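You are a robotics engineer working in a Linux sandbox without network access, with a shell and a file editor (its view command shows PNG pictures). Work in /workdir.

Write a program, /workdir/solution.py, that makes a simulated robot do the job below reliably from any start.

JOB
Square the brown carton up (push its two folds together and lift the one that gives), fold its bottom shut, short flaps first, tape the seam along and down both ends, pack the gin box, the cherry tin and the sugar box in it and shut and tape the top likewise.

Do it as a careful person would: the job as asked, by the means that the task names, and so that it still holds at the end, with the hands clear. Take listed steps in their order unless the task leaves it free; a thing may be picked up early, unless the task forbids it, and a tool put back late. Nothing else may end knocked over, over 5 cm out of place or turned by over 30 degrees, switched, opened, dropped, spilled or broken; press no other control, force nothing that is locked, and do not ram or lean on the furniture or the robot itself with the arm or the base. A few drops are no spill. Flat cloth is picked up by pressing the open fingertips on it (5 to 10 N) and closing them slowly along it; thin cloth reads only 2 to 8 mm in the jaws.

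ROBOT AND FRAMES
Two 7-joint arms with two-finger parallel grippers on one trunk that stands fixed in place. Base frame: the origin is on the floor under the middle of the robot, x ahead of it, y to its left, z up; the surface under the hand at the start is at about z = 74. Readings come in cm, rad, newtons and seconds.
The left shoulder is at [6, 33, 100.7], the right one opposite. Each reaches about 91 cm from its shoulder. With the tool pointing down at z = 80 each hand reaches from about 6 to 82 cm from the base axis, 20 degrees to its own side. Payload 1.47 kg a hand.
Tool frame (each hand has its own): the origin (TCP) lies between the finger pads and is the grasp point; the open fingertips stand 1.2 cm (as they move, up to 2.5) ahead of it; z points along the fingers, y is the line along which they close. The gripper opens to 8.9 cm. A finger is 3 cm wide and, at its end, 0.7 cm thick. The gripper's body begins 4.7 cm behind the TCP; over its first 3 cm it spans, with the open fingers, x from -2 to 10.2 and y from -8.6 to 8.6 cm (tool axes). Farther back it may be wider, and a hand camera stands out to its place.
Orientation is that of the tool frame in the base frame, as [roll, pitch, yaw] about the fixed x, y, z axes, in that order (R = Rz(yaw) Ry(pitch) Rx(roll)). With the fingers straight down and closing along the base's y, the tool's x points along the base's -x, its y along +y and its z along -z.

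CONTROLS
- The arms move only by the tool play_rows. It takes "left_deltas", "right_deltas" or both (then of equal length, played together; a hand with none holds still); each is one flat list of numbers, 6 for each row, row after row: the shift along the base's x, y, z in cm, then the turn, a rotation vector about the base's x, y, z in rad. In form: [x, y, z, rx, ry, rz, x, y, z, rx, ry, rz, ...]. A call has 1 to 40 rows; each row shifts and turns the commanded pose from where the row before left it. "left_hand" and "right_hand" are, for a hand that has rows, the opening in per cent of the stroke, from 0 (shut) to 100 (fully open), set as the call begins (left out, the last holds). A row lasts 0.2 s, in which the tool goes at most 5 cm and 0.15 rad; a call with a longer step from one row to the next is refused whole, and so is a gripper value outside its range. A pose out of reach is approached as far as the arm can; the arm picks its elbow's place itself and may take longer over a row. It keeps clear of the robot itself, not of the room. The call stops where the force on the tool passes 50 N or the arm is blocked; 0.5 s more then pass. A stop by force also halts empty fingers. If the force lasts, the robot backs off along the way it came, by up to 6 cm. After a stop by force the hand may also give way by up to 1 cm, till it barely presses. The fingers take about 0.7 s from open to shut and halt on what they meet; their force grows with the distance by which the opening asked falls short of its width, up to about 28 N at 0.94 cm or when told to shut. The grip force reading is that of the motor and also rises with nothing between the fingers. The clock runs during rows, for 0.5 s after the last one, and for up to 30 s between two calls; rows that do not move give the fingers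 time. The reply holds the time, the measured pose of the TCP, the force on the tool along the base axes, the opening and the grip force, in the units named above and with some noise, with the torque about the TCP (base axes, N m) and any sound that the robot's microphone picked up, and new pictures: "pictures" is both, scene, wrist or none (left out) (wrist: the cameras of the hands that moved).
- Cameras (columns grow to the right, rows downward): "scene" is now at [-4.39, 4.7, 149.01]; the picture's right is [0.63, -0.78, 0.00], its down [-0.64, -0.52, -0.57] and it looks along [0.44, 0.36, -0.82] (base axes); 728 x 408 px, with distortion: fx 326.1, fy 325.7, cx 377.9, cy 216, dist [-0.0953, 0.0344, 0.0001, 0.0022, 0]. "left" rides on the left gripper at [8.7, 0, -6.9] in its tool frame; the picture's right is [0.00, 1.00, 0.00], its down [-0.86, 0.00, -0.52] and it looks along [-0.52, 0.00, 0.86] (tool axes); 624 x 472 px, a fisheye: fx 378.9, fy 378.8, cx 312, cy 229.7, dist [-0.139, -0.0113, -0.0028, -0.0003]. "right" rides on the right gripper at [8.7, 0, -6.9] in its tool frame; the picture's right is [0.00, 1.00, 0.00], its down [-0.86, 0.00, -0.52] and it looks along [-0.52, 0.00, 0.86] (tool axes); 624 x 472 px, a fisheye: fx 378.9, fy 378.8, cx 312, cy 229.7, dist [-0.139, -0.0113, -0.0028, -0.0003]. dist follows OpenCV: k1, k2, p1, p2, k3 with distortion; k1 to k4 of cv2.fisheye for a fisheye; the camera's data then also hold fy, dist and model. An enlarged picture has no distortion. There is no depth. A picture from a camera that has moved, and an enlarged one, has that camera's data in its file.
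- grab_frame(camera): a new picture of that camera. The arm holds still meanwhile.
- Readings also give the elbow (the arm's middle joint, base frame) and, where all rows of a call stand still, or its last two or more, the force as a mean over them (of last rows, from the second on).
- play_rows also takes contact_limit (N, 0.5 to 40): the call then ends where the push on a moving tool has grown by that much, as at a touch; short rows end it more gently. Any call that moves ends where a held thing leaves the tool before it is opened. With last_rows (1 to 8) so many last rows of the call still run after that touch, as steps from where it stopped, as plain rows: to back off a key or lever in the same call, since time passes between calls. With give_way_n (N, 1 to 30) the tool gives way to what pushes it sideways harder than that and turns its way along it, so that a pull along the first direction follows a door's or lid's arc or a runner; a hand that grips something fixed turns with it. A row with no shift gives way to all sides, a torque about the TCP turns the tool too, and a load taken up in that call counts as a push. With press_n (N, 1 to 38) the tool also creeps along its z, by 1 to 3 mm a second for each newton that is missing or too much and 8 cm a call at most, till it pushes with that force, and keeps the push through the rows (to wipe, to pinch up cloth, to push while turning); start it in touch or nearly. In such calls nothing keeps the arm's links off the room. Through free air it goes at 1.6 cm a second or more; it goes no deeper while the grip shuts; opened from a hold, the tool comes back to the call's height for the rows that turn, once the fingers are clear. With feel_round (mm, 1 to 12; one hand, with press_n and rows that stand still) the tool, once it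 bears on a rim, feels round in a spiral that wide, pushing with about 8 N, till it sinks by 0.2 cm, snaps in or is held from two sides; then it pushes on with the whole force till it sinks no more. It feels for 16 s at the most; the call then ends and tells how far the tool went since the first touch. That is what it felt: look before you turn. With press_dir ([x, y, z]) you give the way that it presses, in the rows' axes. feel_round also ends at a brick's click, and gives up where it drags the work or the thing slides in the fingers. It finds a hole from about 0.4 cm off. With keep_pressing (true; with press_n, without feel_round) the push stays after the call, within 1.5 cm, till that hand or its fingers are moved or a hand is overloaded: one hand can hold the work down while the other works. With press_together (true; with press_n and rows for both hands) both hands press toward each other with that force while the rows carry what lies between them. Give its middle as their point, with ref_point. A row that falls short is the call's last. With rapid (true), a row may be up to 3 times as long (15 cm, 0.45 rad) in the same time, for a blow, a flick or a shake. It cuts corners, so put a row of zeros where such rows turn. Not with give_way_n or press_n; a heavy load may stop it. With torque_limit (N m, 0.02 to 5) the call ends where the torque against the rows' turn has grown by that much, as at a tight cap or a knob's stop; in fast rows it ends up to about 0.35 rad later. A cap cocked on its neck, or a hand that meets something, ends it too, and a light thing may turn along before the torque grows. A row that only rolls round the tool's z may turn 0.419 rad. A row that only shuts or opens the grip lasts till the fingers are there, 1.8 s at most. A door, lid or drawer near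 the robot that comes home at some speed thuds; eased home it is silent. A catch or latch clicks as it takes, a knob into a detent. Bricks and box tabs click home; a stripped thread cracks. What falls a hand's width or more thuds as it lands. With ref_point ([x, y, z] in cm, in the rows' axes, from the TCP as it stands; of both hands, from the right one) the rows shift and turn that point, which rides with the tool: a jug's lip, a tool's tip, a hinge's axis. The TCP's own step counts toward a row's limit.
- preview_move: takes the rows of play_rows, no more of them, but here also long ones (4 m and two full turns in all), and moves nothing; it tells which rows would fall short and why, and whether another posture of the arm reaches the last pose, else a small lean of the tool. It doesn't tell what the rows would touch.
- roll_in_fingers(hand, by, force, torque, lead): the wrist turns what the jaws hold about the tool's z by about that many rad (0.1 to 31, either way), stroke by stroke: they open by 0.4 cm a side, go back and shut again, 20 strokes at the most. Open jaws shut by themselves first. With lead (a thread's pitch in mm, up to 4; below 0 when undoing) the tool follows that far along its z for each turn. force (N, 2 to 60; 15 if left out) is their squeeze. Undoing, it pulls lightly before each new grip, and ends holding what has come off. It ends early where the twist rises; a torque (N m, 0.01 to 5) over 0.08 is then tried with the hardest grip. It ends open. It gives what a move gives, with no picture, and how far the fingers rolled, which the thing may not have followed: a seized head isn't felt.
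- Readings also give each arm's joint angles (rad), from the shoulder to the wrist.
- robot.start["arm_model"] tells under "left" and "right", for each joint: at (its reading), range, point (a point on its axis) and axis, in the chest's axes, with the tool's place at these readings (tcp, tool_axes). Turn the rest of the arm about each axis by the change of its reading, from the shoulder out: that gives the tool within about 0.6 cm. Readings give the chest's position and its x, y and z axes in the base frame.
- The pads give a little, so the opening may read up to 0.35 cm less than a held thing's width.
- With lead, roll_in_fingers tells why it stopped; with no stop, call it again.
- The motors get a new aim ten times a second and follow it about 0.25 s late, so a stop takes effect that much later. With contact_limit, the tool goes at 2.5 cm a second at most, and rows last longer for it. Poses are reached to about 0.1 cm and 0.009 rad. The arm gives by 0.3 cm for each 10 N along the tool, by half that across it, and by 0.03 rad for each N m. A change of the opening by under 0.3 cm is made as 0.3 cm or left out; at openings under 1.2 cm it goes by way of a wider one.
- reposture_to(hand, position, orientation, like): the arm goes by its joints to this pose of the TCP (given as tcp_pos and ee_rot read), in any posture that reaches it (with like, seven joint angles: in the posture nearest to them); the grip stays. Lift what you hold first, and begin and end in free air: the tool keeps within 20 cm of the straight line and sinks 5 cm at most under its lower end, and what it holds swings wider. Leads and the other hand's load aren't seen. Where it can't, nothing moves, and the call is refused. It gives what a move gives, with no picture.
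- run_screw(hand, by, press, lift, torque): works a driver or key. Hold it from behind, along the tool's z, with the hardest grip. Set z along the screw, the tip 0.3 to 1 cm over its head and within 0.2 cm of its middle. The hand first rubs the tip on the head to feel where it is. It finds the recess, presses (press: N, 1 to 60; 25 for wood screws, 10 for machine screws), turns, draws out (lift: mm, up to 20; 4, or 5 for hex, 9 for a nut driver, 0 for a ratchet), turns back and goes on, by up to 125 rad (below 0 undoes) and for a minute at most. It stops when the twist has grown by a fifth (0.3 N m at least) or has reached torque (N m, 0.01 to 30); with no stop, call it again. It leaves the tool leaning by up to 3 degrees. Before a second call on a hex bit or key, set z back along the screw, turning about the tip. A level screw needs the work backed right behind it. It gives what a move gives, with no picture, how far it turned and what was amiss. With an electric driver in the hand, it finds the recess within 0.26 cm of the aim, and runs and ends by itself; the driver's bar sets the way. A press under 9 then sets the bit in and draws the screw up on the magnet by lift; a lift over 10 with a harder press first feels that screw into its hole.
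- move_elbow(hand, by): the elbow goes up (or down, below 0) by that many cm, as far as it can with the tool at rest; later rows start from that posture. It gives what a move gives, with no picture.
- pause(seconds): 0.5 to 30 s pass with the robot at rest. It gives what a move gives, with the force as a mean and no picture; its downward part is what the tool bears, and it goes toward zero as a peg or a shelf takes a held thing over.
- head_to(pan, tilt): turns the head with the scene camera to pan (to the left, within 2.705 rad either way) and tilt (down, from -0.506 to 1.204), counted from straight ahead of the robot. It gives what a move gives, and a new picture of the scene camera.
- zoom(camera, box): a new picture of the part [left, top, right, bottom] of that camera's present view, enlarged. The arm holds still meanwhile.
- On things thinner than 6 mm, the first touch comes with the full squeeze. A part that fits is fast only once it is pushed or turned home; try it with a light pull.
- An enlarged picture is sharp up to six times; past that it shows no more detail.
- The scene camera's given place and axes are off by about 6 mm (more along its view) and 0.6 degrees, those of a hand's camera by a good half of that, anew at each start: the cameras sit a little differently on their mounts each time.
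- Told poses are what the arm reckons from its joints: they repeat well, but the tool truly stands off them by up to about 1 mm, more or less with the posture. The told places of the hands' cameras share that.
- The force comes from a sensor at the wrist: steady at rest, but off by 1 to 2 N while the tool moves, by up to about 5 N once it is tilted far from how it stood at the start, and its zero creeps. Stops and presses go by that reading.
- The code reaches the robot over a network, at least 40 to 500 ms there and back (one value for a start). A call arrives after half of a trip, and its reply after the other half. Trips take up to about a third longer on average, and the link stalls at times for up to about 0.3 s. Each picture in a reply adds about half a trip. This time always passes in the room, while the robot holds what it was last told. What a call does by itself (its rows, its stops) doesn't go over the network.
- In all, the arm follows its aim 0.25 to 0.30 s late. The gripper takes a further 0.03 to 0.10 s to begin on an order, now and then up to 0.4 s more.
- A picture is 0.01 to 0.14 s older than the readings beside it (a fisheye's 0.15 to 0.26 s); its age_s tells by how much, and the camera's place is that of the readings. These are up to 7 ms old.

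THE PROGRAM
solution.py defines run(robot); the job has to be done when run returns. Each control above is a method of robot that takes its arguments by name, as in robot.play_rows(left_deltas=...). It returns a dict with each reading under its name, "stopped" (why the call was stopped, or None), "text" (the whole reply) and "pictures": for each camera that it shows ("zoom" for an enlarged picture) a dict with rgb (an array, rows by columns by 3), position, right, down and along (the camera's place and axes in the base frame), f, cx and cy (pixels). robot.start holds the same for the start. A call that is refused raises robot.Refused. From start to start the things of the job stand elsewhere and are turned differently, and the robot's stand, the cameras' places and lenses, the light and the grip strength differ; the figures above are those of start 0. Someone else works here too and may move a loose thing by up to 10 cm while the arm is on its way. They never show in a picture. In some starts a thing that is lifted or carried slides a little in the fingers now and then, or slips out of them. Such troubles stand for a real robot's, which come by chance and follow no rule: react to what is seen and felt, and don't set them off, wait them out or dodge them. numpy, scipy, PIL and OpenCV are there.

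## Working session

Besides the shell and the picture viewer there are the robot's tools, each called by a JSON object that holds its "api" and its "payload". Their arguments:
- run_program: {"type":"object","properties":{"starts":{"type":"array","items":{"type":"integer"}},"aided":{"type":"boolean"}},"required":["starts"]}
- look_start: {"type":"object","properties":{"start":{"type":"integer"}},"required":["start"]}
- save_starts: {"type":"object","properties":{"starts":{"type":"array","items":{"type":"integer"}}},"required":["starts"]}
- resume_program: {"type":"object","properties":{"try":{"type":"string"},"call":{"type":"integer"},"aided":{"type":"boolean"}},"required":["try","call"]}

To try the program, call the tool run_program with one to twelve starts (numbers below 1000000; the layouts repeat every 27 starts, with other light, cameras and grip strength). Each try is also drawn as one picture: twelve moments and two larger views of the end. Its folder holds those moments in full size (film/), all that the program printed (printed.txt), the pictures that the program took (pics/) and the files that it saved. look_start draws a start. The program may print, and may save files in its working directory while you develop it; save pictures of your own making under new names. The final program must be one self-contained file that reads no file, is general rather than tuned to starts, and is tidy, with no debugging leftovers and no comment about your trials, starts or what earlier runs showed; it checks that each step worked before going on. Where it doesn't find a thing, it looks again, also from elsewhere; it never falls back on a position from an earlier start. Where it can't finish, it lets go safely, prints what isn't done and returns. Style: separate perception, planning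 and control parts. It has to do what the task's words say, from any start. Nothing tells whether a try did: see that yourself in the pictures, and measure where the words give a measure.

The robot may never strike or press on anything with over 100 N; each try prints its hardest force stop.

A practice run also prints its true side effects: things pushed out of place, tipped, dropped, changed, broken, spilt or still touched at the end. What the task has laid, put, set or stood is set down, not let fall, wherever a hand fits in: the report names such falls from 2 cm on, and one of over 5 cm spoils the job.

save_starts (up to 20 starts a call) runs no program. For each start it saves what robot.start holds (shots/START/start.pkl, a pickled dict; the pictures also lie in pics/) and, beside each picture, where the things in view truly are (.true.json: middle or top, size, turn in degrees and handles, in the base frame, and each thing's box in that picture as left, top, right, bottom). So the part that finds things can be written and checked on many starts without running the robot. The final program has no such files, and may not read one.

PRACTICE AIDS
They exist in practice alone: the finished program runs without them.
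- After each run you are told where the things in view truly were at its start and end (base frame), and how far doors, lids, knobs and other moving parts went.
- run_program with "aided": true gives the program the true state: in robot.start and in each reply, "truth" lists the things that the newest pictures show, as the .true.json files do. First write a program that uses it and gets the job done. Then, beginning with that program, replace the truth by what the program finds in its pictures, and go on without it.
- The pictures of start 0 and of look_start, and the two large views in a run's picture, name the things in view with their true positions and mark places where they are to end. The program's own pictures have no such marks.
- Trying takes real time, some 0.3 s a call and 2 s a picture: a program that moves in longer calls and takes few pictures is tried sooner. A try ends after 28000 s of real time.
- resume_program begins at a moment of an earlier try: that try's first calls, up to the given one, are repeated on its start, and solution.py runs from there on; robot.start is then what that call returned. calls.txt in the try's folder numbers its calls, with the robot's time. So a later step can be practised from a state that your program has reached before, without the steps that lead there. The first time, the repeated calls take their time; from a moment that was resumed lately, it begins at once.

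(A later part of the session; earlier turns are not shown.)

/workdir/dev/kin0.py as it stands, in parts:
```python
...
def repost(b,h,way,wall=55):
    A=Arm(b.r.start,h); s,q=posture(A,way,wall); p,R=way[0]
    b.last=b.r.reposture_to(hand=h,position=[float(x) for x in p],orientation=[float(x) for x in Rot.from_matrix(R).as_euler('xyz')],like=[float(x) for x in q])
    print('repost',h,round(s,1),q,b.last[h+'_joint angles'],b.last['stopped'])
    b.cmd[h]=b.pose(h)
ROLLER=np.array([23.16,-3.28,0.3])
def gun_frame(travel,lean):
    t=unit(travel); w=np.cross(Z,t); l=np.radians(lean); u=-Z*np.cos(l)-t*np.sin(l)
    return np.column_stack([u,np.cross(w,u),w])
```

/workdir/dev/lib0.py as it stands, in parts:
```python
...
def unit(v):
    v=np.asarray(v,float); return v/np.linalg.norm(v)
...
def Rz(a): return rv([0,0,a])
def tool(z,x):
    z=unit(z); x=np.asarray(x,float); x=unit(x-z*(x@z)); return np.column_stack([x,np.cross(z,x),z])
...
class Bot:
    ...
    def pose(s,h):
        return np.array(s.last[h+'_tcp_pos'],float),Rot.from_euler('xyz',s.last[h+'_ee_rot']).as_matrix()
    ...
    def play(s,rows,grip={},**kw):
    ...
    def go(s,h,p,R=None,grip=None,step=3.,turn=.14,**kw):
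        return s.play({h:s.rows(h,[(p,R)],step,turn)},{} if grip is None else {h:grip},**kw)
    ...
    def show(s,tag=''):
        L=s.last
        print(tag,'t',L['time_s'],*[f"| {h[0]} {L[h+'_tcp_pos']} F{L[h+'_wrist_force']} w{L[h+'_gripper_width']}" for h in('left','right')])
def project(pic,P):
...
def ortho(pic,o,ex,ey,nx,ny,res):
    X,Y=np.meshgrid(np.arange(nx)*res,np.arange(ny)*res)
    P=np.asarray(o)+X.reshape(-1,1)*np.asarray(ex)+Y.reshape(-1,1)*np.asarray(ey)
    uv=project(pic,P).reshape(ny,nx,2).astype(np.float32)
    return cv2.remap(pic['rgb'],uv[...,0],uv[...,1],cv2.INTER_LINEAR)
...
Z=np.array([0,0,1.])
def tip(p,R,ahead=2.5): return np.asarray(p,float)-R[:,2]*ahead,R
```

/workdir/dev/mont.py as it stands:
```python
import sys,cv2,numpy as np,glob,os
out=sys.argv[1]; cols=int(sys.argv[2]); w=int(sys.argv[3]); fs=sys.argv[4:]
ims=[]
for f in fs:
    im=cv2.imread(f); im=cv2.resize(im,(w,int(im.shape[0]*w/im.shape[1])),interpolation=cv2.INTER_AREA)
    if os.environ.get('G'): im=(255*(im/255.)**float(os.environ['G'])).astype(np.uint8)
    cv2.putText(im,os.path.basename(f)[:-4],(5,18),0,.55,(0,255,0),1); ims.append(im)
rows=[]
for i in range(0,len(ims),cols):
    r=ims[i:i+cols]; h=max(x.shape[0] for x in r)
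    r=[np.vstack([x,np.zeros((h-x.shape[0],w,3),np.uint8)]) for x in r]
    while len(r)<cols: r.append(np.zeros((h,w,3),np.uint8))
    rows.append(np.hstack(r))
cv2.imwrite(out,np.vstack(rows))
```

{"api": "run_program", "payload": {"starts": [20], "aided": true}}

```text
start 20: the program ran to its end; ended at 107 s after 59 calls; force stops 1, the hardest at 50 N; side effects: none; picture: runs/011_start20/film.png
truly, at the start (base frame, cm): brown carton middle [56.8, 16.0, 74.2], turned -90.0 degrees; gin box middle [68.8, 40.5, 75.7], turned -85.0 degrees; brown carton inside top [52.3, 16.0, 82.3], turned -90.0 degrees; cherry tin middle [59.5, 36.7, 76.0], turned -126.0 degrees; sugar box middle [41.7, 36.4, 75.7], turned 83.0 degrees; brown carton back wall middle [56.8, 0.0, 75.1], turned to 178.0 degrees (shut 90.0, open 0.0); brown carton back bottom flap middle [47.7, 0.0, 75.1], turned to 0.0 degrees (shut 90.0, open 0.0); brown carton back top flap middle [65.9, 0.0, 75.1], turned to 0.0 degrees (shut 90.0, open 0.0); red tape gun middle [61.7, -21.8, 76.9], turned -2.0 degrees; brown carton front bottom flap middle [47.7, 16.0, 74.2], turned to 0.0 degrees (shut 90.0, open 0.0); brown carton left wall middle [56.8, 20.0, 74.8], turned to 2.0 degrees (shut 90.0, open 0.0); brown carton left bottom flap middle [48.1, 20.0, 74.8], turned to 0.0 degrees (shut 90.0, open 0.0); brown carton front top flap middle [65.9, 16.0, 74.2], turned to 0.0 degrees (shut 90.0, open 0.0); brown carton left top flap middle [65.5, 20.0, 74.8], turned to 0.0 degrees (shut 90.0, open 0.0)
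truly, at the end (base frame, cm): brown carton middle [56.8, 16.0, 74.2], turned -90.0 degrees; gin box middle [68.8, 40.5, 75.7], turned -85.0 degrees; brown carton inside top [52.3, 16.0, 82.3], turned -90.0 degrees; cherry tin middle [59.5, 36.7, 76.0], turned -126.0 degrees; sugar box middle [41.7, 36.4, 75.7], turned 83.0 degrees; red tape gun middle [62.6, -21.8, 76.9], turned -2.0 degrees; brown carton right wall middle [56.8, -4.0, 74.5], turned to 2.0 degrees (shut 90.0, open 0.0); brown carton right top flap middle [65.5, -4.0, 74.5], turned to -0.0 degrees (shut 90.0, open 0.0); brown carton back wall middle [56.8, 0.0, 75.1], turned to 178.0 degrees (shut 90.0, open 0.0); brown carton back top flap middle [65.9, 0.0, 75.1], turned to 0.0 degrees (shut 90.0, open 0.0); brown carton back bottom flap middle [47.7, 0.0, 75.1], turned to 0.0 degrees (shut 90.0, open 0.0); bar caddy middle [67.4, -46.5, 76.9], turned -90.0 degrees; brown carton left bottom flap middle [48.1, 20.0, 74.8], turned to 0.0 degrees (shut 90.0, open 0.0); brown carton front top flap middle [65.9, 16.0, 74.2], turned to 0.0 degrees (shut 90.0, open 0.0); brown carton front bottom flap middle [47.7, 16.0, 74.2], turned to 0.0 degrees (shut 90.0, open 0.0); brown carton left wall middle [56.8, 20.0, 74.8], turned to 2.0 degrees (shut 90.0, open 0.0)
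truly, parts that move: brown carton back wall turns from 90 (shut) to 0 (open) degrees: 178 at the start, 178 to 178 on the way, 178 at the end; brown carton back bottom flap turns from 90 (shut) to 0 (open) degrees: 0 at the start, 0 to 0 on the way, 0 at the end; brown carton back top flap turns from 90 (shut) to 0 (open) degrees: 0 at the start, 0 to 0 on the way, 0 at the end; brown carton front bottom flap turns from 90 (shut) to 0 (open) degrees: 0 at the start, 0 to 0 on the way, 0 at the end; brown carton left wall turns from 90 (shut) to 0 (open) degrees: 2 at the start, 2 to 2 on the way, 2 at the end; brown carton left bottom flap turns from 90 (shut) to 0 (open) degrees: 0 at the start, 0 to 0 on the way, 0 at the end; brown carton front top flap turns from 90 (shut) to 0 (open) degrees: 0 at the start, 0 to 0 on the way, 0 at the end; brown carton left top flap turns from 90 (shut) to 0 (open) degrees: 0 at the start, 0 to 0 on the way, 0 at the end
  g  [61.7, -21.8, 76.9] -2.0 0 [[52.2, -23.2, 76.9]] [0.0, 0.0, 0.0] 8.89 0.1
repost right 16.7 [ 0.2   0.22 -0.02  1.91  0.    1.01  0.22] [0.164, 0.223, 0.021, 1.909, 0.0, 1.011, 0.22] None
at 0.0 t 11.3 | l [39.57, 41.11, 108.34] F[-0.3, 0.1, -0.3] w8.89 | r [57.45, -23.37, 76.71] F[-0.9, -0.2, 1.8] w4.89
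  g up [62.0, -21.8, 79.0] -2.0 9 [[52.7, -23.2, 80.5]] [-0.09, 0.16, 0.02] 2.21 22.3
  g 5s [62.0, -21.8, 79.0] -2.0 9 [[52.7, -23.2, 80.5]] [-0.09, 0.16, 0.02] 2.21 22.3
  g down [61.9, -21.8, 76.9] -2.0 0 [[52.5, -23.2, 76.9]] [0.11, 0.07, 0.06] 2.21 22.6
  g rel [61.8, -21.8, 76.9] -2.0 0 [[52.4, -23.2, 76.9]] [0.03, 0.01, 0.01] 4.89 0.0
at 0.4363323129985824 t 36.7 | l [39.57, 41.11, 108.34] F[0.0, 0.0, -0.2] w8.89 | r [57.48, -23.37, 76.72] F[-1.1, -0.7, 3.1] w4.89
  g up [62.0, -21.8, 79.4] -2.0 2 [[52.6, -23.1, 79.7]] [0.0, 0.33, 0.01] 2.21 22.8
  g 5s [62.0, -21.8, 79.4] -2.0 2 [[52.6, -23.1, 79.6]] [0.0, 0.33, 0.01] 2.21 22.8
  g down [62.1, -21.8, 76.9] -2.0 0 [[52.7, -23.2, 76.9]] [0.13, -0.09, 0.0] 2.21 22.9
  g rel [62.1, -21.8, 76.9] -2.0 0 [[52.7, -23.2, 76.9]] [0.06, 0.05, 0.02] 4.89 0.1
STOP stopped in row 8 (right hand): the force on the tool changed by as much as was asked; the comma
at 0.7853981633974483 t 63.0 | l [39.58, 41.11, 108.33] F[-0.1, -0.3, 0.0] w8.89 | r [57.23, -23.3, 76.7] F[0.3, -0.7, -0.2] w4.89
  g up [62.4, -21.9, 79.7] -2.0 1 [[52.9, -23.2, 79.8]] [0.01, 0.35, 0.05] 2.21 23.4
  g 5s [62.4, -21.9, 79.7] -2.0 1 [[53.0, -23.2, 79.8]] [0.01, 0.35, 0.05] 2.21 23.4
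  g down [62.4, -21.8, 76.9] -2.0 0 [[53.0, -23.2, 76.9]] [0.03, 0.03, -0.01] 2.21 22.5
  g rel [62.4, -21.8, 76.9] -2.0 0 [[53.0, -23.2, 76.9]] [0.09, 0.02, 0.05] 4.89 0.0
STOP stopped in row 7 (right hand): the force on the tool changed by as much as was asked; the comma
at 1.0471975511965976 t 87.2 | l [39.58, 41.11, 108.33] F[-0.5, -0.3, 0.4] w8.89 | r [57.02, -23.33, 78.09] F[1.1, -1.3, 1.7] w4.89
  g up [62.2, -21.8, 80.2] -2.0 6 [[52.8, -23.2, 79.2]] [0.01, 0.34, 0.08] 2.21 23.4
  g 5s [62.2, -21.8, 80.2] -2.0 6 [[52.8, -23.2, 79.2]] [0.01, 0.34, 0.08] 2.21 23.4
STOP stopped in row 10 (right hand): the force on the tool passed its limit at 50 N (the readings ar
  g down [62.2, -21.8, 77.3] -2.0 6 [[52.8, -23.3, 76.3]] [0.05, 0.39, 0.08] 2.21 23.4
  g rel [62.6, -21.8, 76.9] -2.0 0 [[53.2, -23.3, 76.9]] [0.07, 0.05, 0.07] 4.89 0.0
```

```bash
cd /workdir; d=$(ls -d runs/* | tail -1); head -8 $d/printed.txt; G=0.8 python3 dev/mont.py pics/a.png 4 400 $(ls $d/pics/*right.png | grep -v 000_ | tail -4)
```

```text
  g  [61.7, -21.8, 76.9] -2.0 0 [[52.2, -23.2, 76.9]] [0.0, 0.0, 0.0] 8.89 0.1
repost right 16.7 [ 0.2   0.22 -0.02  1.91  0.    1.01  0.22] [0.164, 0.223, 0.021, 1.909, 0.0, 1.011, 0.22] None
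at 0.0 t 11.3 | l [39.57, 41.11, 108.34] F[-0.3, 0.1, -0.3] w8.89 | r [57.45, -23.37, 76.71] F[-0.9, -0.2, 1.8] w4.89
  g up [62.0, -21.8, 79.0] -2.0 9 [[52.7, -23.2, 80.5]] [-0.09, 0.16, 0.02] 2.21 22.3
  g 5s [62.0, -21.8, 79.0] -2.0 9 [[52.7, -23.2, 80.5]] [-0.09, 0.16, 0.02] 2.21 22.3
  g down [61.9, -21.8, 76.9] -2.0 0 [[52.5, -23.2, 76.9]] [0.11, 0.07, 0.06] 2.21 22.6
  g rel [61.8, -21.8, 76.9] -2.0 0 [[52.4, -23.2, 76.9]] [0.03, 0.01, 0.01] 4.89 0.0
at 0.4363323129985824 t 36.7 | l [39.57, 41.11, 108.34] F[0.0, 0.0, -0.2] w8.89 | r [57.48, -23.37, 76.72] F[-1.1, -0.7, 3.1] w4.89
```

View /workdir/pics/a.png

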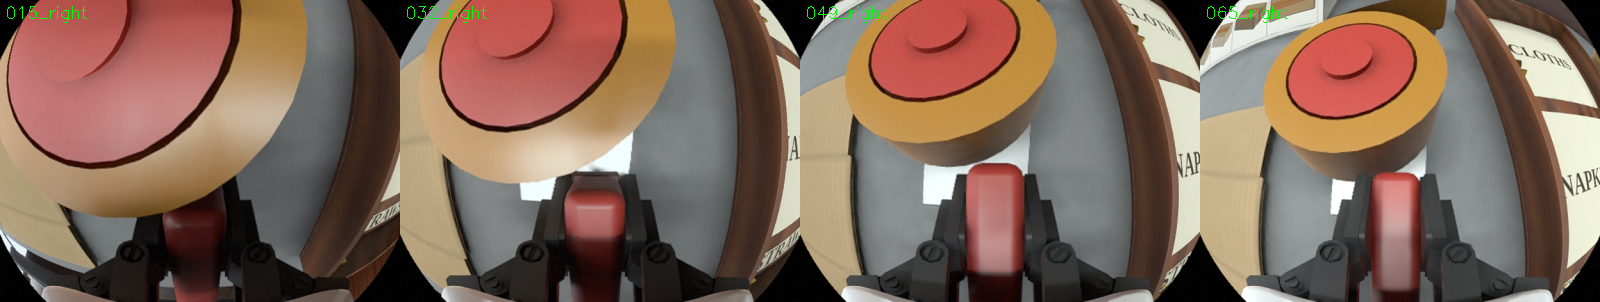

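```bash
cd /workdir/dev
cat >> kin0.py <<'E'
def gun(b,tag='',cam='scene'):
    r=b.r.grab_frame(camera=cam)
    t=[t for t in r['truth'] if 'gun' in t['name']]
    if not t: print(tag,'no gun'); return None
    t=t[0]; print('  g',tag,t['centre'],t['yaw'],t['tilt'],t['handles']); return t
GAM=np.radians(45); RG=tool([np.sin(GAM),0,-np.cos(GAM)],[1,0,1]); PG=np.array([4.4,0,-.2])
def hand(roller,F): return np.asarray(roller)+F@(PG-ROLLER),F@RG
def zoomat(b,cam,P,size):
    pic=b.r.grab_frame(camera=cam)['pictures'][cam]; u,v=project(pic,P)[0]; H,W=pic['rgb'].shape[:2]
    w=size*pic['f']/np.linalg.norm(np.asarray(P)-pic['position'])/2; h=w*H/W
    u=np.clip(u,w,W-w); v=np.clip(v,h,H-h)
    return b.r.zoom(camera=cam,box=[int(u-w),int(v-h),int(u+w),int(v+h)])
def R_(b,tag): 
    L=b.last; print(tag,L['time_s'],'r',L['right_tcp_pos'],'F',L['right_wrist_force'],'T',L['right_ft_torque'],L['right_gripper_width'],[l for l in L['text'].split('\n') if 'sound' in l or 'heard' in l])
E
cat > e1.py <<'E'
def run(robot):
    b=Bot(robot)
    T={t['name']:t for t in robot.start['truth']}
    g=T['red tape gun']; H=np.array(g['handles'][0]); G=Rz(np.radians(g['yaw']))
    robot.head_to(pan=0.0,tilt=0.9)
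    P,R=H+G@PG,G@RG
    F=gun_frame([-1,0,0],20)
    way=[(P+Z*15,R),(P,R),(P+Z*15,R),hand([66,3,85],F),hand([66,3,76.5],F),hand([48,3,76.5],F)]
    repost(b,'right',way)
    b.go('right',P+Z*2,R,grip=55); b.go('right',P-Z*.3,R,contact_limit=4,step=.3); b.play({'right':[np.zeros(6)]*5},{'right':0}); b.show('grip')
    b.go('right',P+Z*2,R,step=.5);b.go('right',P+Z*15,R)
    RL=tool(-Z+[0,-.3,0],[0,-1,0])
    repost(b,'left',[tip([57,22,95],RL),tip([57,22,75],RL)],52)
    b.go('left',*tip([57,22,76.5],RL),grip=0); b.go('left',*tip([57,22,74],RL),contact_limit=8,step=.2);b.go('left',b.cmd['left'][0]-Z*.3); b.show('hold')
    b.go('right',*hand([66,3,78],F)); b.play({'right':[np.zeros(6)]*3}); R_(b,'pose'); gun(b)
    b.go('right',*hand([66,3,75],F),contact_limit=4,step=.2); R_(b,'touch')
    z=(b.cmd['right'][0]-hand([66,3,0],F)[0])[2]; print(z)
    b.go('right',*hand([66,3,z-.2],F)); R_(b,'press')
    for x in(65,64,62,60,57,54):
        b.go('right',*hand([x,3,z-.2],F),step=.5); R_(b,x)
    gun(b); zoomat(b,'scene',[58,3,77],30); robot.grab_frame(camera='left')
E
cat lib0.py kin0.py e1.py > ../solution.py
```

```text
(no output)
```

{"api": "run_program", "payload": {"starts": [20], "aided": true}}

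```text
start 20: the program ran to its end; ended at 49 s after 26 calls; force stops 0; side effects: kit carton left is still touched; kit taper is still touched; picture: runs/012_start20/film.png
truly, at the start (base frame, cm): brown carton middle [56.8, 16.0, 74.2], turned -90.0 degrees; gin box middle [68.8, 40.5, 75.7], turned -85.0 degrees; brown carton inside top [52.3, 16.0, 82.3], turned -90.0 degrees; cherry tin middle [59.5, 36.7, 76.0], turned -126.0 degrees; sugar box middle [41.7, 36.4, 75.7], turned 83.0 degrees; brown carton back wall middle [56.8, 0.0, 75.1], turned to 178.0 degrees (shut 90.0, open 0.0); brown carton back bottom flap middle [47.7, 0.0, 75.1], turned to 0.0 degrees (shut 90.0, open 0.0); brown carton back top flap middle [65.9, 0.0, 75.1], turned to 0.0 degrees (shut 90.0, open 0.0); red tape gun middle [61.7, -21.8, 76.9], turned -2.0 degrees; brown carton front bottom flap middle [47.7, 16.0, 74.2], turned to 0.0 degrees (shut 90.0, open 0.0); brown carton left wall middle [56.8, 20.0, 74.8], turned to 2.0 degrees (shut 90.0, open 0.0); brown carton left bottom flap middle [48.1, 20.0, 74.8], turned to 0.0 degrees (shut 90.0, open 0.0); brown carton front top flap middle [65.9, 16.0, 74.2], turned to 0.0 degrees (shut 90.0, open 0.0); brown carton left top flap middle [65.5, 20.0, 74.8], turned to 0.0 degrees (shut 90.0, open 0.0)
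truly, at the end (base frame, cm): brown carton middle [56.8, 16.0, 74.2], turned -90.0 degrees; gin box middle [68.8, 40.5, 75.7], turned -85.0 degrees; brown carton inside top [52.4, 16.0, 82.3], turned -90.0 degrees; cherry tin middle [59.5, 36.7, 76.0], turned -126.0 degrees; sugar box middle [41.7, 36.4, 75.7], turned 83.0 degrees; brown carton left wall middle [56.8, 20.0, 74.8], turned to 2.0 degrees (shut 90.0, open 0.0); red tape gun middle [54.0, 3.4, 91.5], turned 2.0 degrees; brown carton left top flap middle [65.6, 20.0, 74.8], turned to 0.0 degrees (shut 90.0, open 0.0); brown carton left bottom flap middle [48.1, 20.0, 74.8], turned to 0.0 degrees (shut 90.0, open 0.0); brown carton front top flap middle [66.0, 16.0, 74.2], turned to 0.0 degrees (shut 90.0, open 0.0); brown carton front bottom flap middle [47.7, 16.0, 74.2], turned to 0.0 degrees (shut 90.0, open 0.0); brown carton back bottom flap middle [47.7, 0.0, 75.1], turned to 0.0 degrees (shut 90.0, open 0.0); brown carton back wall middle [56.8, 0.0, 75.1], turned to 178.0 degrees (shut 90.0, open 0.0); brown carton back top flap middle [65.9, 0.0, 75.1], turned to 0.4 degrees (shut 90.0, open 0.0); leaflet middle [96.2, 8.0, 87.3], turned -90.0 degrees
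truly, parts that move: brown carton back wall turns from 90 (shut) to 0 (open) degrees: 178 at the start, 178 to 178 on the way, 178 at the end; brown carton back bottom flap turns from 90 (shut) to 0 (open) degrees: 0 at the start, 0 to 0 on the way, 0 at the end; brown carton back top flap turns from 90 (shut) to 0 (open) degrees: 0 at the start, 0 to 0.5 on the way, 0.4 at the end; brown carton front bottom flap turns from 90 (shut) to 0 (open) degrees: 0 at the start, 0 to 0 on the way, 0 at the end; brown carton left wall turns from 90 (shut) to 0 (open) degrees: 2 at the start, 2 to 2 on the way, 2 at the end; brown carton left bottom flap turns from 90 (shut) to 0 (open) degrees: 0 at the start, 0 to 0 on the way, 0 at the end; brown carton front top flap turns from 90 (shut) to 0 (open) degrees: 0 at the start, 0 to 0 on the way, 0 at the end; brown carton left top flap turns from 90 (shut) to 0 (open) degrees: 0 at the start, 0 to 0 on the way, 0 at the end
repost right 11.1 [-1.33 -0.26  1.56  2.62 -0.04 -0.22  0.41] [-1.346, -0.25, 1.611, 2.618, 0.131, -0.232, 0.262] None
STOP stopped in row 8 (right hand): the force on the tool changed by as much as was asked; the comma
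grip t 13.1 | l [39.57, 41.11, 108.34] F[-0.5, -0.3, 0.4] w8.89 | r [56.61, -23.38, 76.82] F[-0.2, -0.4, 3.7] w2.21
repost left 16.5 [ 0.13  0.14 -0.05  1.87  0.33  1.12 -1.63] [0.03, 0.141, 0.056, 1.878, 0.316, 1.117, -1.623] None
STOP stopped in row 11 (left hand): the force on the tool changed by as much as was asked; the comma
hold t 28.9 | l [57.08, 22.77, 77.64] F[-1.0, -0.3, 5.3] w0.0 | r [56.56, -23.4, 91.64] F[0.5, -0.7, -4.5] w2.21
pose 34.0 r [62.52, 3.45, 96.68] F [0.4, -1.0, -3.6] T [0.06, 0.26, 0.05] 2.21 []
  g  [65.9, 3.5, 92.6] 2.0 90 [[61.1, 3.3, 100.7]]
STOP stopped in row 9 (right hand): the force on the tool changed by as much as was asked; the comma
touch 36.9 r [62.6, 3.49, 95.61] F [0.5, -0.8, -1.4] T [0.02, 0.13, 0.04] 2.21 []
76.85954036394817
press 37.9 r [62.62, 3.49, 95.61] F [0.0, -1.0, 1.5] T [-0.07, 0.06, 0.0] 2.21 []
65 39.0 r [61.67, 3.39, 95.59] F [1.0, -0.6, 2.8] T [0.01, -0.12, 0.05] 2.21 []
64 40.2 r [60.67, 3.39, 95.61] F [1.2, -0.8, 2.9] T [0.0, -0.15, 0.05] 2.21 []
62 41.9 r [58.69, 3.44, 95.59] F [1.2, -1.0, 3.0] T [-0.08, -0.14, 0.04] 2.21 []
60 43.6 r [56.68, 3.39, 95.63] F [1.3, -0.8, 3.1] T [-0.01, -0.12, 0.08] 2.21 []
57 45.6 r [53.68, 3.44, 95.65] F [1.1, -1.0, 3.4] T [-0.02, -0.12, 0.07] 2.21 []
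54 47.6 r [50.65, 3.42, 95.63] F [1.4, -0.8, 3.4] T [-0.02, -0.17, 0.08] 2.21 []
  g  [54.0, 3.4, 91.5] 2.0 91 [[49.2, 3.3, 99.7]]
```

```bash
cd /workdir; d=$(ls -d runs/* | tail -1); tail -1 $d/calls.txt; G=0.8 python3 dev/mont.py pics/a.png 3 500 $(ls $d/pics/*.png | grep -v 000_ | tail -3)
```

```text
26 48.9 s grab_frame
```

View /workdir/pics/a.png

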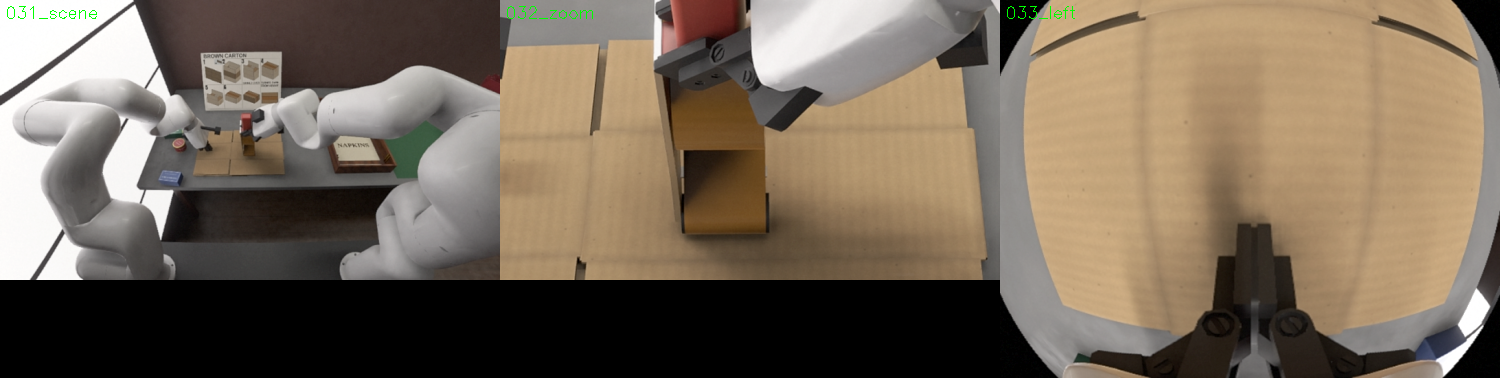

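```bash
cd /workdir/dev; cat > e1.py <<'E'
def run(robot):
    b=Bot(robot)
    b.go('left',b.cmd['left'][0]+Z*10)
    RL=tool(-Z+[0,-.45,0],[0,1,0])
    repost(b,'left',[tip([57,20,88],RL),tip([57,20,75],RL)],52)
    b.go('left',*tip([57,20,77],RL),grip=100); b.go('left',*tip([57,20,72],RL),contact_limit=5,step=.2);b.go('left',b.cmd['left'][0]-Z*.2); b.show('hold')
    zoomat(b,'left',[57,3,78],24)
    b.cmd['right']=hand([54,3,76.66],gun_frame([-1,0,0],20))
    b.go('right',*hand([52,3,78.5],gun_frame([-1,0,0],20)),step=.5); R_(b,'up');zoomat(b,'left',[56,3,78],20)
    for l in(0,-15,-25,-35):
        b.go('right',*hand([52,3,78.5],gun_frame([-1,0,0],l)),turn=.05); R_(b,l);zoomat(b,'left',[56,3,78],20)
    b.go('right',*hand([49,3,79],gun_frame([-1,0,0],l)),step=.5); R_(b,'pull');zoomat(b,'left',[56,3,78],20)
    b.go('right',*hand([49,3,85],gun_frame([-1,0,0],l)),step=.5); R_(b,'pull');zoomat(b,'left',[56,3,78],24)
E
cat lib0.py kin0.py e1.py > ../solution.py; cat > show.sh <<'E'
#!/bin/bash
# show.sh pattern n cols width
cd /workdir; d=${D:-$(ls -d runs/* | tail -1)}; tail -1 $d/calls.txt; G=${G:-0.8} python3 dev/mont.py pics/a.png $3 $4 $(ls $d/pics/*.png | grep -v 000_ | grep -E "$1" | tail -$2)
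E
chmod +x show.sh
```

```text
(no output)
```

{"api": "resume_program", "payload": {"try": "runs/012_start20", "call": 26, "aided": true}}

```text
start 20: the program ran to its end; ended at 83 s after 28 calls; force stops 0; side effects: kit carton left is still touched; kit carton left bottom is still touched; kit carton left top is still touched; kit taper is still touched; picture: runs/013_start20/film.png
truly, at the start (base frame, cm): brown carton middle [56.8, 16.0, 74.2], turned -90.0 degrees; gin box middle [68.8, 40.5, 75.7], turned -85.0 degrees; brown carton inside top [52.3, 16.0, 82.3], turned -90.0 degrees; cherry tin middle [59.5, 36.7, 76.0], turned -126.0 degrees; sugar box middle [41.7, 36.4, 75.7], turned 83.0 degrees; brown carton back wall middle [56.8, 0.0, 75.1], turned to 178.0 degrees (shut 90.0, open 0.0); brown carton back bottom flap middle [47.7, 0.0, 75.1], turned to 0.0 degrees (shut 90.0, open 0.0); brown carton back top flap middle [65.9, 0.0, 75.1], turned to 0.0 degrees (shut 90.0, open 0.0); red tape gun middle [61.7, -21.8, 76.9], turned -2.0 degrees; brown carton front bottom flap middle [47.7, 16.0, 74.2], turned to 0.0 degrees (shut 90.0, open 0.0); brown carton left wall middle [56.8, 20.0, 74.8], turned to 2.0 degrees (shut 90.0, open 0.0); brown carton left bottom flap middle [48.1, 20.0, 74.8], turned to 0.0 degrees (shut 90.0, open 0.0); brown carton front top flap middle [65.9, 16.0, 74.2], turned to 0.0 degrees (shut 90.0, open 0.0); brown carton left top flap middle [65.5, 20.0, 74.8], turned to 0.0 degrees (shut 90.0, open 0.0)
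truly, at the end (base frame, cm): brown carton middle [56.9, 16.0, 74.2], turned -90.0 degrees; gin box middle [68.8, 40.5, 75.7], turned -85.0 degrees; brown carton inside top [52.4, 16.0, 82.3], turned -90.0 degrees; cherry tin middle [59.5, 36.7, 76.0], turned -126.0 degrees; sugar box middle [41.7, 36.4, 75.7], turned 83.0 degrees; brown carton left wall middle [56.9, 20.0, 74.8], turned to 2.0 degrees (shut 90.0, open 0.0); red tape gun middle [61.0, 3.4, 93.6], turned 179.0 degrees; brown carton left top flap middle [65.6, 20.0, 74.8], turned to 0.0 degrees (shut 90.0, open 0.0); brown carton left bottom flap middle [48.2, 20.0, 74.8], turned to 0.0 degrees (shut 90.0, open 0.0); brown carton front top flap middle [66.0, 16.0, 74.2], turned to 0.0 degrees (shut 90.0, open 0.0); brown carton front bottom flap middle [47.7, 16.0, 74.2], turned to 0.0 degrees (shut 90.0, open 0.0); brown carton back wall middle [56.8, 0.0, 75.1], turned to 178.0 degrees (shut 90.0, open 0.0); brown carton back top flap middle [66.0, 0.0, 75.1], turned to 0.4 degrees (shut 90.0, open 0.0); brown carton back bottom flap middle [47.7, 0.0, 75.1], turned to 0.0 degrees (shut 90.0, open 0.0); leaflet middle [96.2, 8.0, 87.3], turned -90.0 degrees
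truly, parts that move: brown carton back wall turns from 90 (shut) to 0 (open) degrees: 178 at the start, 178 to 178 on the way, 178 at the end; brown carton back bottom flap turns from 90 (shut) to 0 (open) degrees: 0 at the start, 0 to 0 on the way, 0 at the end; brown carton back top flap turns from 90 (shut) to 0 (open) degrees: 0 at the start, 0 to 0.5 on the way, 0.4 at the end; brown carton front bottom flap turns from 90 (shut) to 0 (open) degrees: 0 at the start, 0 to 0.1 on the way, 0 at the end; brown carton left wall turns from 90 (shut) to 0 (open) degrees: 2 at the start, 2 to 2 on the way, 2 at the end; brown carton left bottom flap turns from 90 (shut) to 0 (open) degrees: 0 at the start, 0 to 0 on the way, 0 at the end; brown carton front top flap turns from 90 (shut) to 0 (open) degrees: 0 at the start, 0 to 0 on the way, 0 at the end; brown carton left top flap turns from 90 (shut) to 0 (open) degrees: 0 at the start, 0 to 0 on the way, 0 at the end
repost left 15.6 [0.05 0.23 0.03 1.99 0.52 0.95 1.34] [0.086, 0.23, -0.009, 1.99, 0.527, 0.958, 1.337] None
STOP stopped in row 16 (left hand): the force on the tool changed by as much as was asked; the comma
hold t 61.6 | l [57.01, 21.07, 76.64] F[-1.7, 0.0, 4.2] w8.89 | r [50.57, 3.43, 95.63] F[0.1, -1.0, -2.1] w2.21
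up 64.5 r [48.63, 3.45, 97.48] F [0.4, -0.8, -3.8] T [0.06, 0.26, 0.05] 2.21 []
0 67.4 r [55.19, 3.42, 97.41] F [0.2, -0.8, -3.8] T [0.07, 0.12, -0.01] 2.21 []
-15 70.2 r [60.01, 3.45, 96.01] F [0.2, -0.6, -3.6] T [0.02, 0.02, -0.01] 2.21 []
-25 72.6 r [62.84, 3.42, 94.34] F [0.0, -0.5, -3.3] T [-0.03, -0.08, -0.04] 2.21 []
-35 75.0 r [65.44, 3.47, 92.19] F [0.1, -0.8, -3.8] T [0.03, -0.13, -0.05] 2.21 []
pull 78.0 r [62.39, 3.44, 92.73] F [0.1, -0.4, -3.7] T [-0.01, -0.14, -0.03] 2.21 []
pull 82.2 r [62.41, 3.41, 98.74] F [-0.3, -0.7, -3.4] T [0.0, -0.16, -0.08] 2.21 []
```

```bash
/workdir/dev/show.sh zoom 8 4 420
```

```text
54 82.8 s zoom
```

View /workdir/pics/a.png

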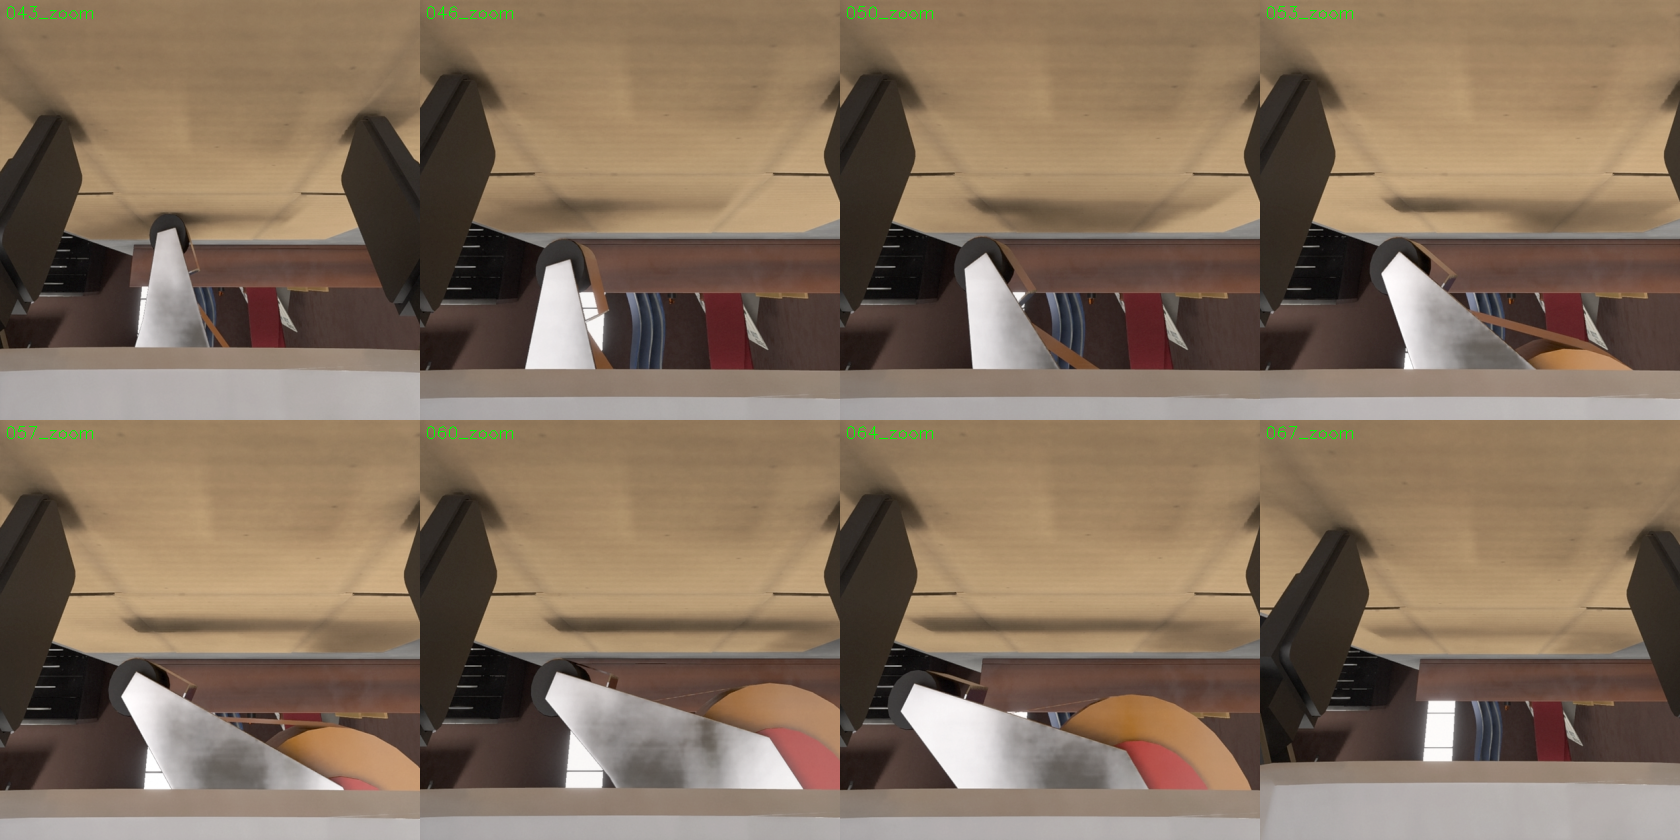

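```bash
cd /workdir/dev; cat > e1.py <<'E'
def run(robot):
    b=Bot(robot)
    for l,x0,d in((-30,54,.3),(0,60,.6),(40,64,.7),(65,66,.7)):
        F=gun_frame([-1,0,0],l)
        b.go('right',*hand([x0,3,80],F))
        b.go('right',*hand([x0,3,75],F),contact_limit=3,step=.2); R_(b,f'touch {l}')
        z=(b.cmd['right'][0]-hand([66,3,0],F)[0])[2]-d; print(z)
        b.go('right',*hand([x0,3,z],F)); robot.pause(seconds=2); R_(b,'press')
        b.go('right',*hand([x0-6,3,z],F),step=.3); R_(b,'roll')
        b.go('right',*hand([x0-7,3,z+2],F),step=.3); R_(b,'up');zoomat(b,'left',[x0-4,3,77],20)
E
cat lib0.py kin0.py e1.py > ../solution.py
```

```text
(no output)
```

{"api": "resume_program", "payload": {"try": "runs/013_start20", "call": 54, "aided": true}}

```text
start 20: the program ran to its end; ended at 157 s after 32 calls; force stops 0; side effects: kit carton left is still touched; kit carton left bottom is still touched; kit taper is still touched; picture: runs/014_start20/film.png
truly, at the start (base frame, cm): brown carton middle [56.8, 16.0, 74.2], turned -90.0 degrees; gin box middle [68.8, 40.5, 75.7], turned -85.0 degrees; brown carton inside top [52.3, 16.0, 82.3], turned -90.0 degrees; cherry tin middle [59.5, 36.7, 76.0], turned -126.0 degrees; sugar box middle [41.7, 36.4, 75.7], turned 83.0 degrees; brown carton back wall middle [56.8, 0.0, 75.1], turned to 178.0 degrees (shut 90.0, open 0.0); brown carton back bottom flap middle [47.7, 0.0, 75.1], turned to 0.0 degrees (shut 90.0, open 0.0); brown carton back top flap middle [65.9, 0.0, 75.1], turned to 0.0 degrees (shut 90.0, open 0.0); red tape gun middle [61.7, -21.8, 76.9], turned -2.0 degrees; brown carton front bottom flap middle [47.7, 16.0, 74.2], turned to 0.0 degrees (shut 90.0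, open 0.0); brown carton left wall middle [56.8, 20.0, 74.8], turned to 2.0 degrees (shut 90.0, open 0.0); brown carton left bottom flap middle [48.1, 20.0, 74.8], turned to 0.0 degrees (shut 90.0, open 0.0); brown carton front top flap middle [65.9, 16.0, 74.2], turned to 0.0 degrees (shut 90.0, open 0.0); brown carton left top flap middle [65.5, 20.0, 74.8], turned to 0.0 degrees (shut 90.0, open 0.0)
truly, at the end (base frame, cm): brown carton middle [56.9, 16.0, 74.2], turned -90.0 degrees; gin box middle [68.8, 40.5, 75.7], turned -85.0 degrees; brown carton inside top [52.5, 16.0, 82.3], turned -90.0 degrees; cherry tin middle [59.5, 36.7, 76.0], turned -126.0 degrees; sugar box middle [41.7, 36.4, 75.7], turned 83.0 degrees; brown carton left wall middle [56.9, 20.0, 74.8], turned to 2.0 degrees (shut 90.0, open 0.0); red tape gun middle [48.6, 3.5, 88.0], turned 0.0 degrees; brown carton left top flap middle [65.7, 19.9, 74.8], turned to 0.0 degrees (shut 90.0, open 0.0); brown carton left bottom flap middle [48.2, 20.0, 74.8], turned to 0.0 degrees (shut 90.0, open 0.0); brown carton front top flap middle [66.0, 15.9, 74.2], turned to 0.0 degrees (shut 90.0, open 0.0); brown carton front bottom flap middle [47.8, 16.0, 74.2], turned to 0.1 degrees (shut 90.0, open 0.0); brown carton back bottom flap middle [47.7, 0.0, 75.1], turned to 0.4 degrees (shut 90.0, open 0.0); brown carton back wall middle [56.8, 0.0, 75.1], turned to 178.0 degrees (shut 90.0, open 0.0); brown carton back top flap middle [65.9, -0.1, 75.1], turned to 0.4 degrees (shut 90.0, open 0.0); leaflet middle [96.2, 8.0, 87.3], turned -90.0 degrees
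truly, parts that move: brown carton back wall turns from 90 (shut) to 0 (open) degrees: 178 at the start, 178 to 178 on the way, 178 at the end; brown carton back bottom flap turns from 90 (shut) to 0 (open) degrees: 0 at the start, 0 to 0.5 on the way, 0.4 at the end; brown carton back top flap turns from 90 (shut) to 0 (open) degrees: 0 at the start, 0 to 0.5 on the way, 0.4 at the end; brown carton front bottom flap turns from 90 (shut) to 0 (open) degrees: 0 at the start, 0 to 0.1 on the way, 0.1 at the end; brown carton left wall turns from 90 (shut) to 0 (open) degrees: 2 at the start, 2 to 2 on the way, 2 at the end; brown carton left bottom flap turns from 90 (shut) to 0 (open) degrees: 0 at the start, 0 to 0 on the way, 0 at the end; brown carton front top flap turns from 90 (shut) to 0 (open) degrees: 0 at the start, 0 to 0.1 on the way, 0 at the end; brown carton left top flap turns from 90 (shut) to 0 (open) degrees: 0 at the start, 0 to 0 on the way, 0 at the end
STOP stopped in row 19 (right hand): the force on the tool changed by as much as was asked; the comm
touch -30 89.7 r [66.17, 3.55, 91.27] F [-0.4, -0.7, -3.1] T [0.0, -0.09, -0.09] 2.21 []
76.36336342500393
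press 91.0 r [66.06, 3.46, 91.23] F [0.1, -0.4, 2.5] T [-0.02, 0.58, -0.09] 2.21 []
roll 98.6 r [60.21, 3.43, 91.16] F [0.7, -0.6, 2.2] T [-0.06, 0.53, -0.04] 2.21 []
up 101.0 r [59.22, 3.5, 92.98] F [0.0, -0.6, -3.6] T [0.02, -0.1, -0.04] 2.21 []
STOP stopped in row 18 (right hand): the force on the tool changed by as much as was asked; the comm
touch 0 108.4 r [63.35, 3.54, 95.67] F [0.2, -0.8, -2.7] T [0.01, 0.15, 0.02] 2.21 []
76.31
press 109.5 r [63.44, 3.48, 95.66] F [0.5, -0.2, 4.8] T [0.01, 0.37, 0.01] 2.21 []
roll 117.2 r [57.49, 3.37, 95.68] F [1.2, -0.5, 5.7] T [-0.04, 0.2, 0.0] 2.21 []
up 119.6 r [56.42, 3.39, 97.02] F [0.4, -0.7, -3.2] T [-0.01, 0.13, 0.02] 2.21 []
STOP stopped in row 18 (right hand): the force on the tool changed by as much as was asked; the comm
touch 40 126.7 r [54.52, 3.44, 93.3] F [0.5, -1.1, -3.1] T [0.06, 0.25, 0.07] 2.21 []
76.12066288731612
press 127.7 r [54.48, 3.59, 93.09] F [-0.2, -1.0, 3.9] T [0.01, -0.26, 0.11] 2.21 []
roll 135.2 r [48.54, 3.59, 92.98] F [1.2, -1.4, 3.7] T [-0.05, -0.49, 0.1] 2.21 []
up 137.7 r [47.39, 3.52, 94.61] F [0.5, -1.0, -4.2] T [0.1, 0.34, 0.09] 2.21 []
STOP stopped in row 21 (right hand): the force on the tool changed by as much as was asked; the comm
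touch 65 145.0 r [50.42, 3.51, 87.39] F [1.3, -1.5, -2.5] T [0.06, 0.13, 0.21] 2.21 []
75.78899186826426
press 146.2 r [50.44, 3.63, 87.03] F [0.0, -1.6, 3.2] T [-0.02, -0.64, 0.16] 2.21 []
roll 153.8 r [44.49, 3.57, 86.93] F [1.1, -1.6, 3.5] T [-0.04, -0.79, 0.16] 2.24 []
up 156.2 r [43.33, 3.57, 88.67] F [0.8, -1.6, -4.2] T [0.11, 0.41, 0.19] 2.21 []
```

```bash
/workdir/dev/show.sh zoom 4 4 420
```

```text
86 156.8 s zoom
```

View /workdir/pics/a.png

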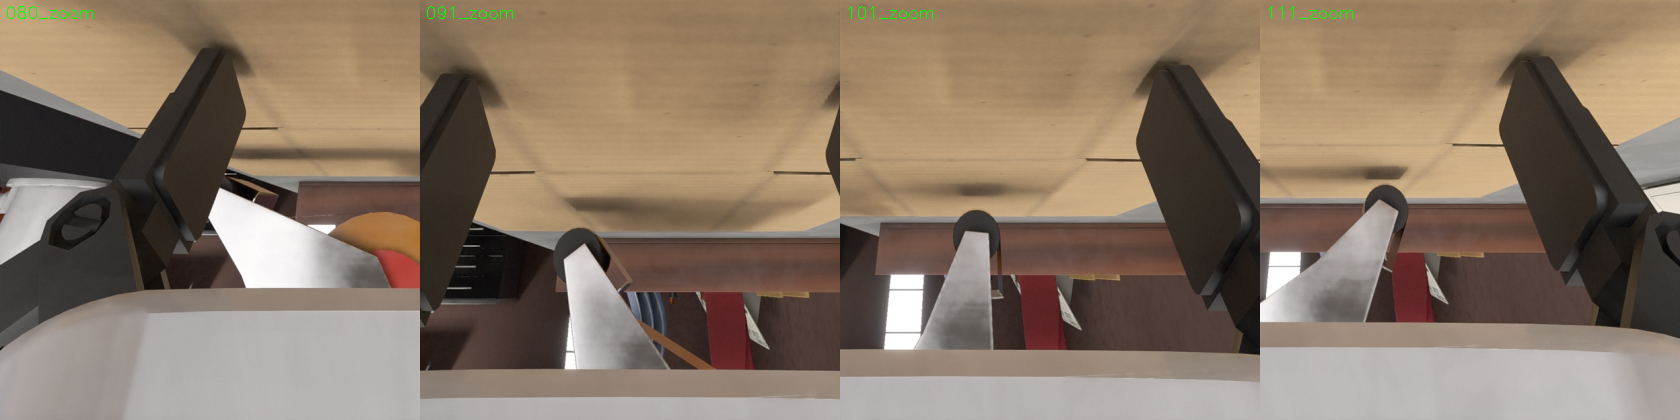

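```bash
cd /workdir; ls dev runs
```

```text
dev:
e1.py
kin0.py
lib0.py
mont.py
show.sh

runs:
003_start0
004_start0
005_start0
006_start20
007_start20
008_start20
009_start20
010_start20
011_start20
012_start20
013_start20
014_start20
```

```bash
cd /workdir/dev; cat > e1.py <<'E'
def run(robot):
    b=Bot(robot)
    r=robot.head_to(pan=0.0,tilt=0.5); c=r['pictures']['scene']['position']
    P=np.array([52.,0,98])
    a=unit(P+Z*8-c); dn=unit(-Z-a*(-Z@a))
    dn=unit(dn)
    R=tool(dn,a)
    repost(b,'right',[(P,R)])
    for g in(100,62,0):
        b.play({'right':[np.zeros(6)]*6},{'right':g}); z=zoomat(b,'scene',P-dn*10,75)['pictures']['zoom']
        p,Q=b.pose('right'); im=ortho(z,p-Q[:,1]*12-Q[:,2]*32,Q[:,1],Q[:,2],480,720,.05); cv2.imwrite(f'g{g}.png',im[:,:,::-1])
    R=tool(dn,np.cross(dn,a)); b.go('right',P,R)
    z=zoomat(b,'scene',P-dn*10,75)['pictures']['zoom']
    p,Q=b.pose('right'); im=ortho(z,p-Q[:,0]*12-Q[:,2]*32,Q[:,0],Q[:,2],480,720,.05); cv2.imwrite(f'gs.png',im[:,:,::-1])
E
cat lib0.py kin0.py e1.py > ../solution.py
```

```text
(no output)
```

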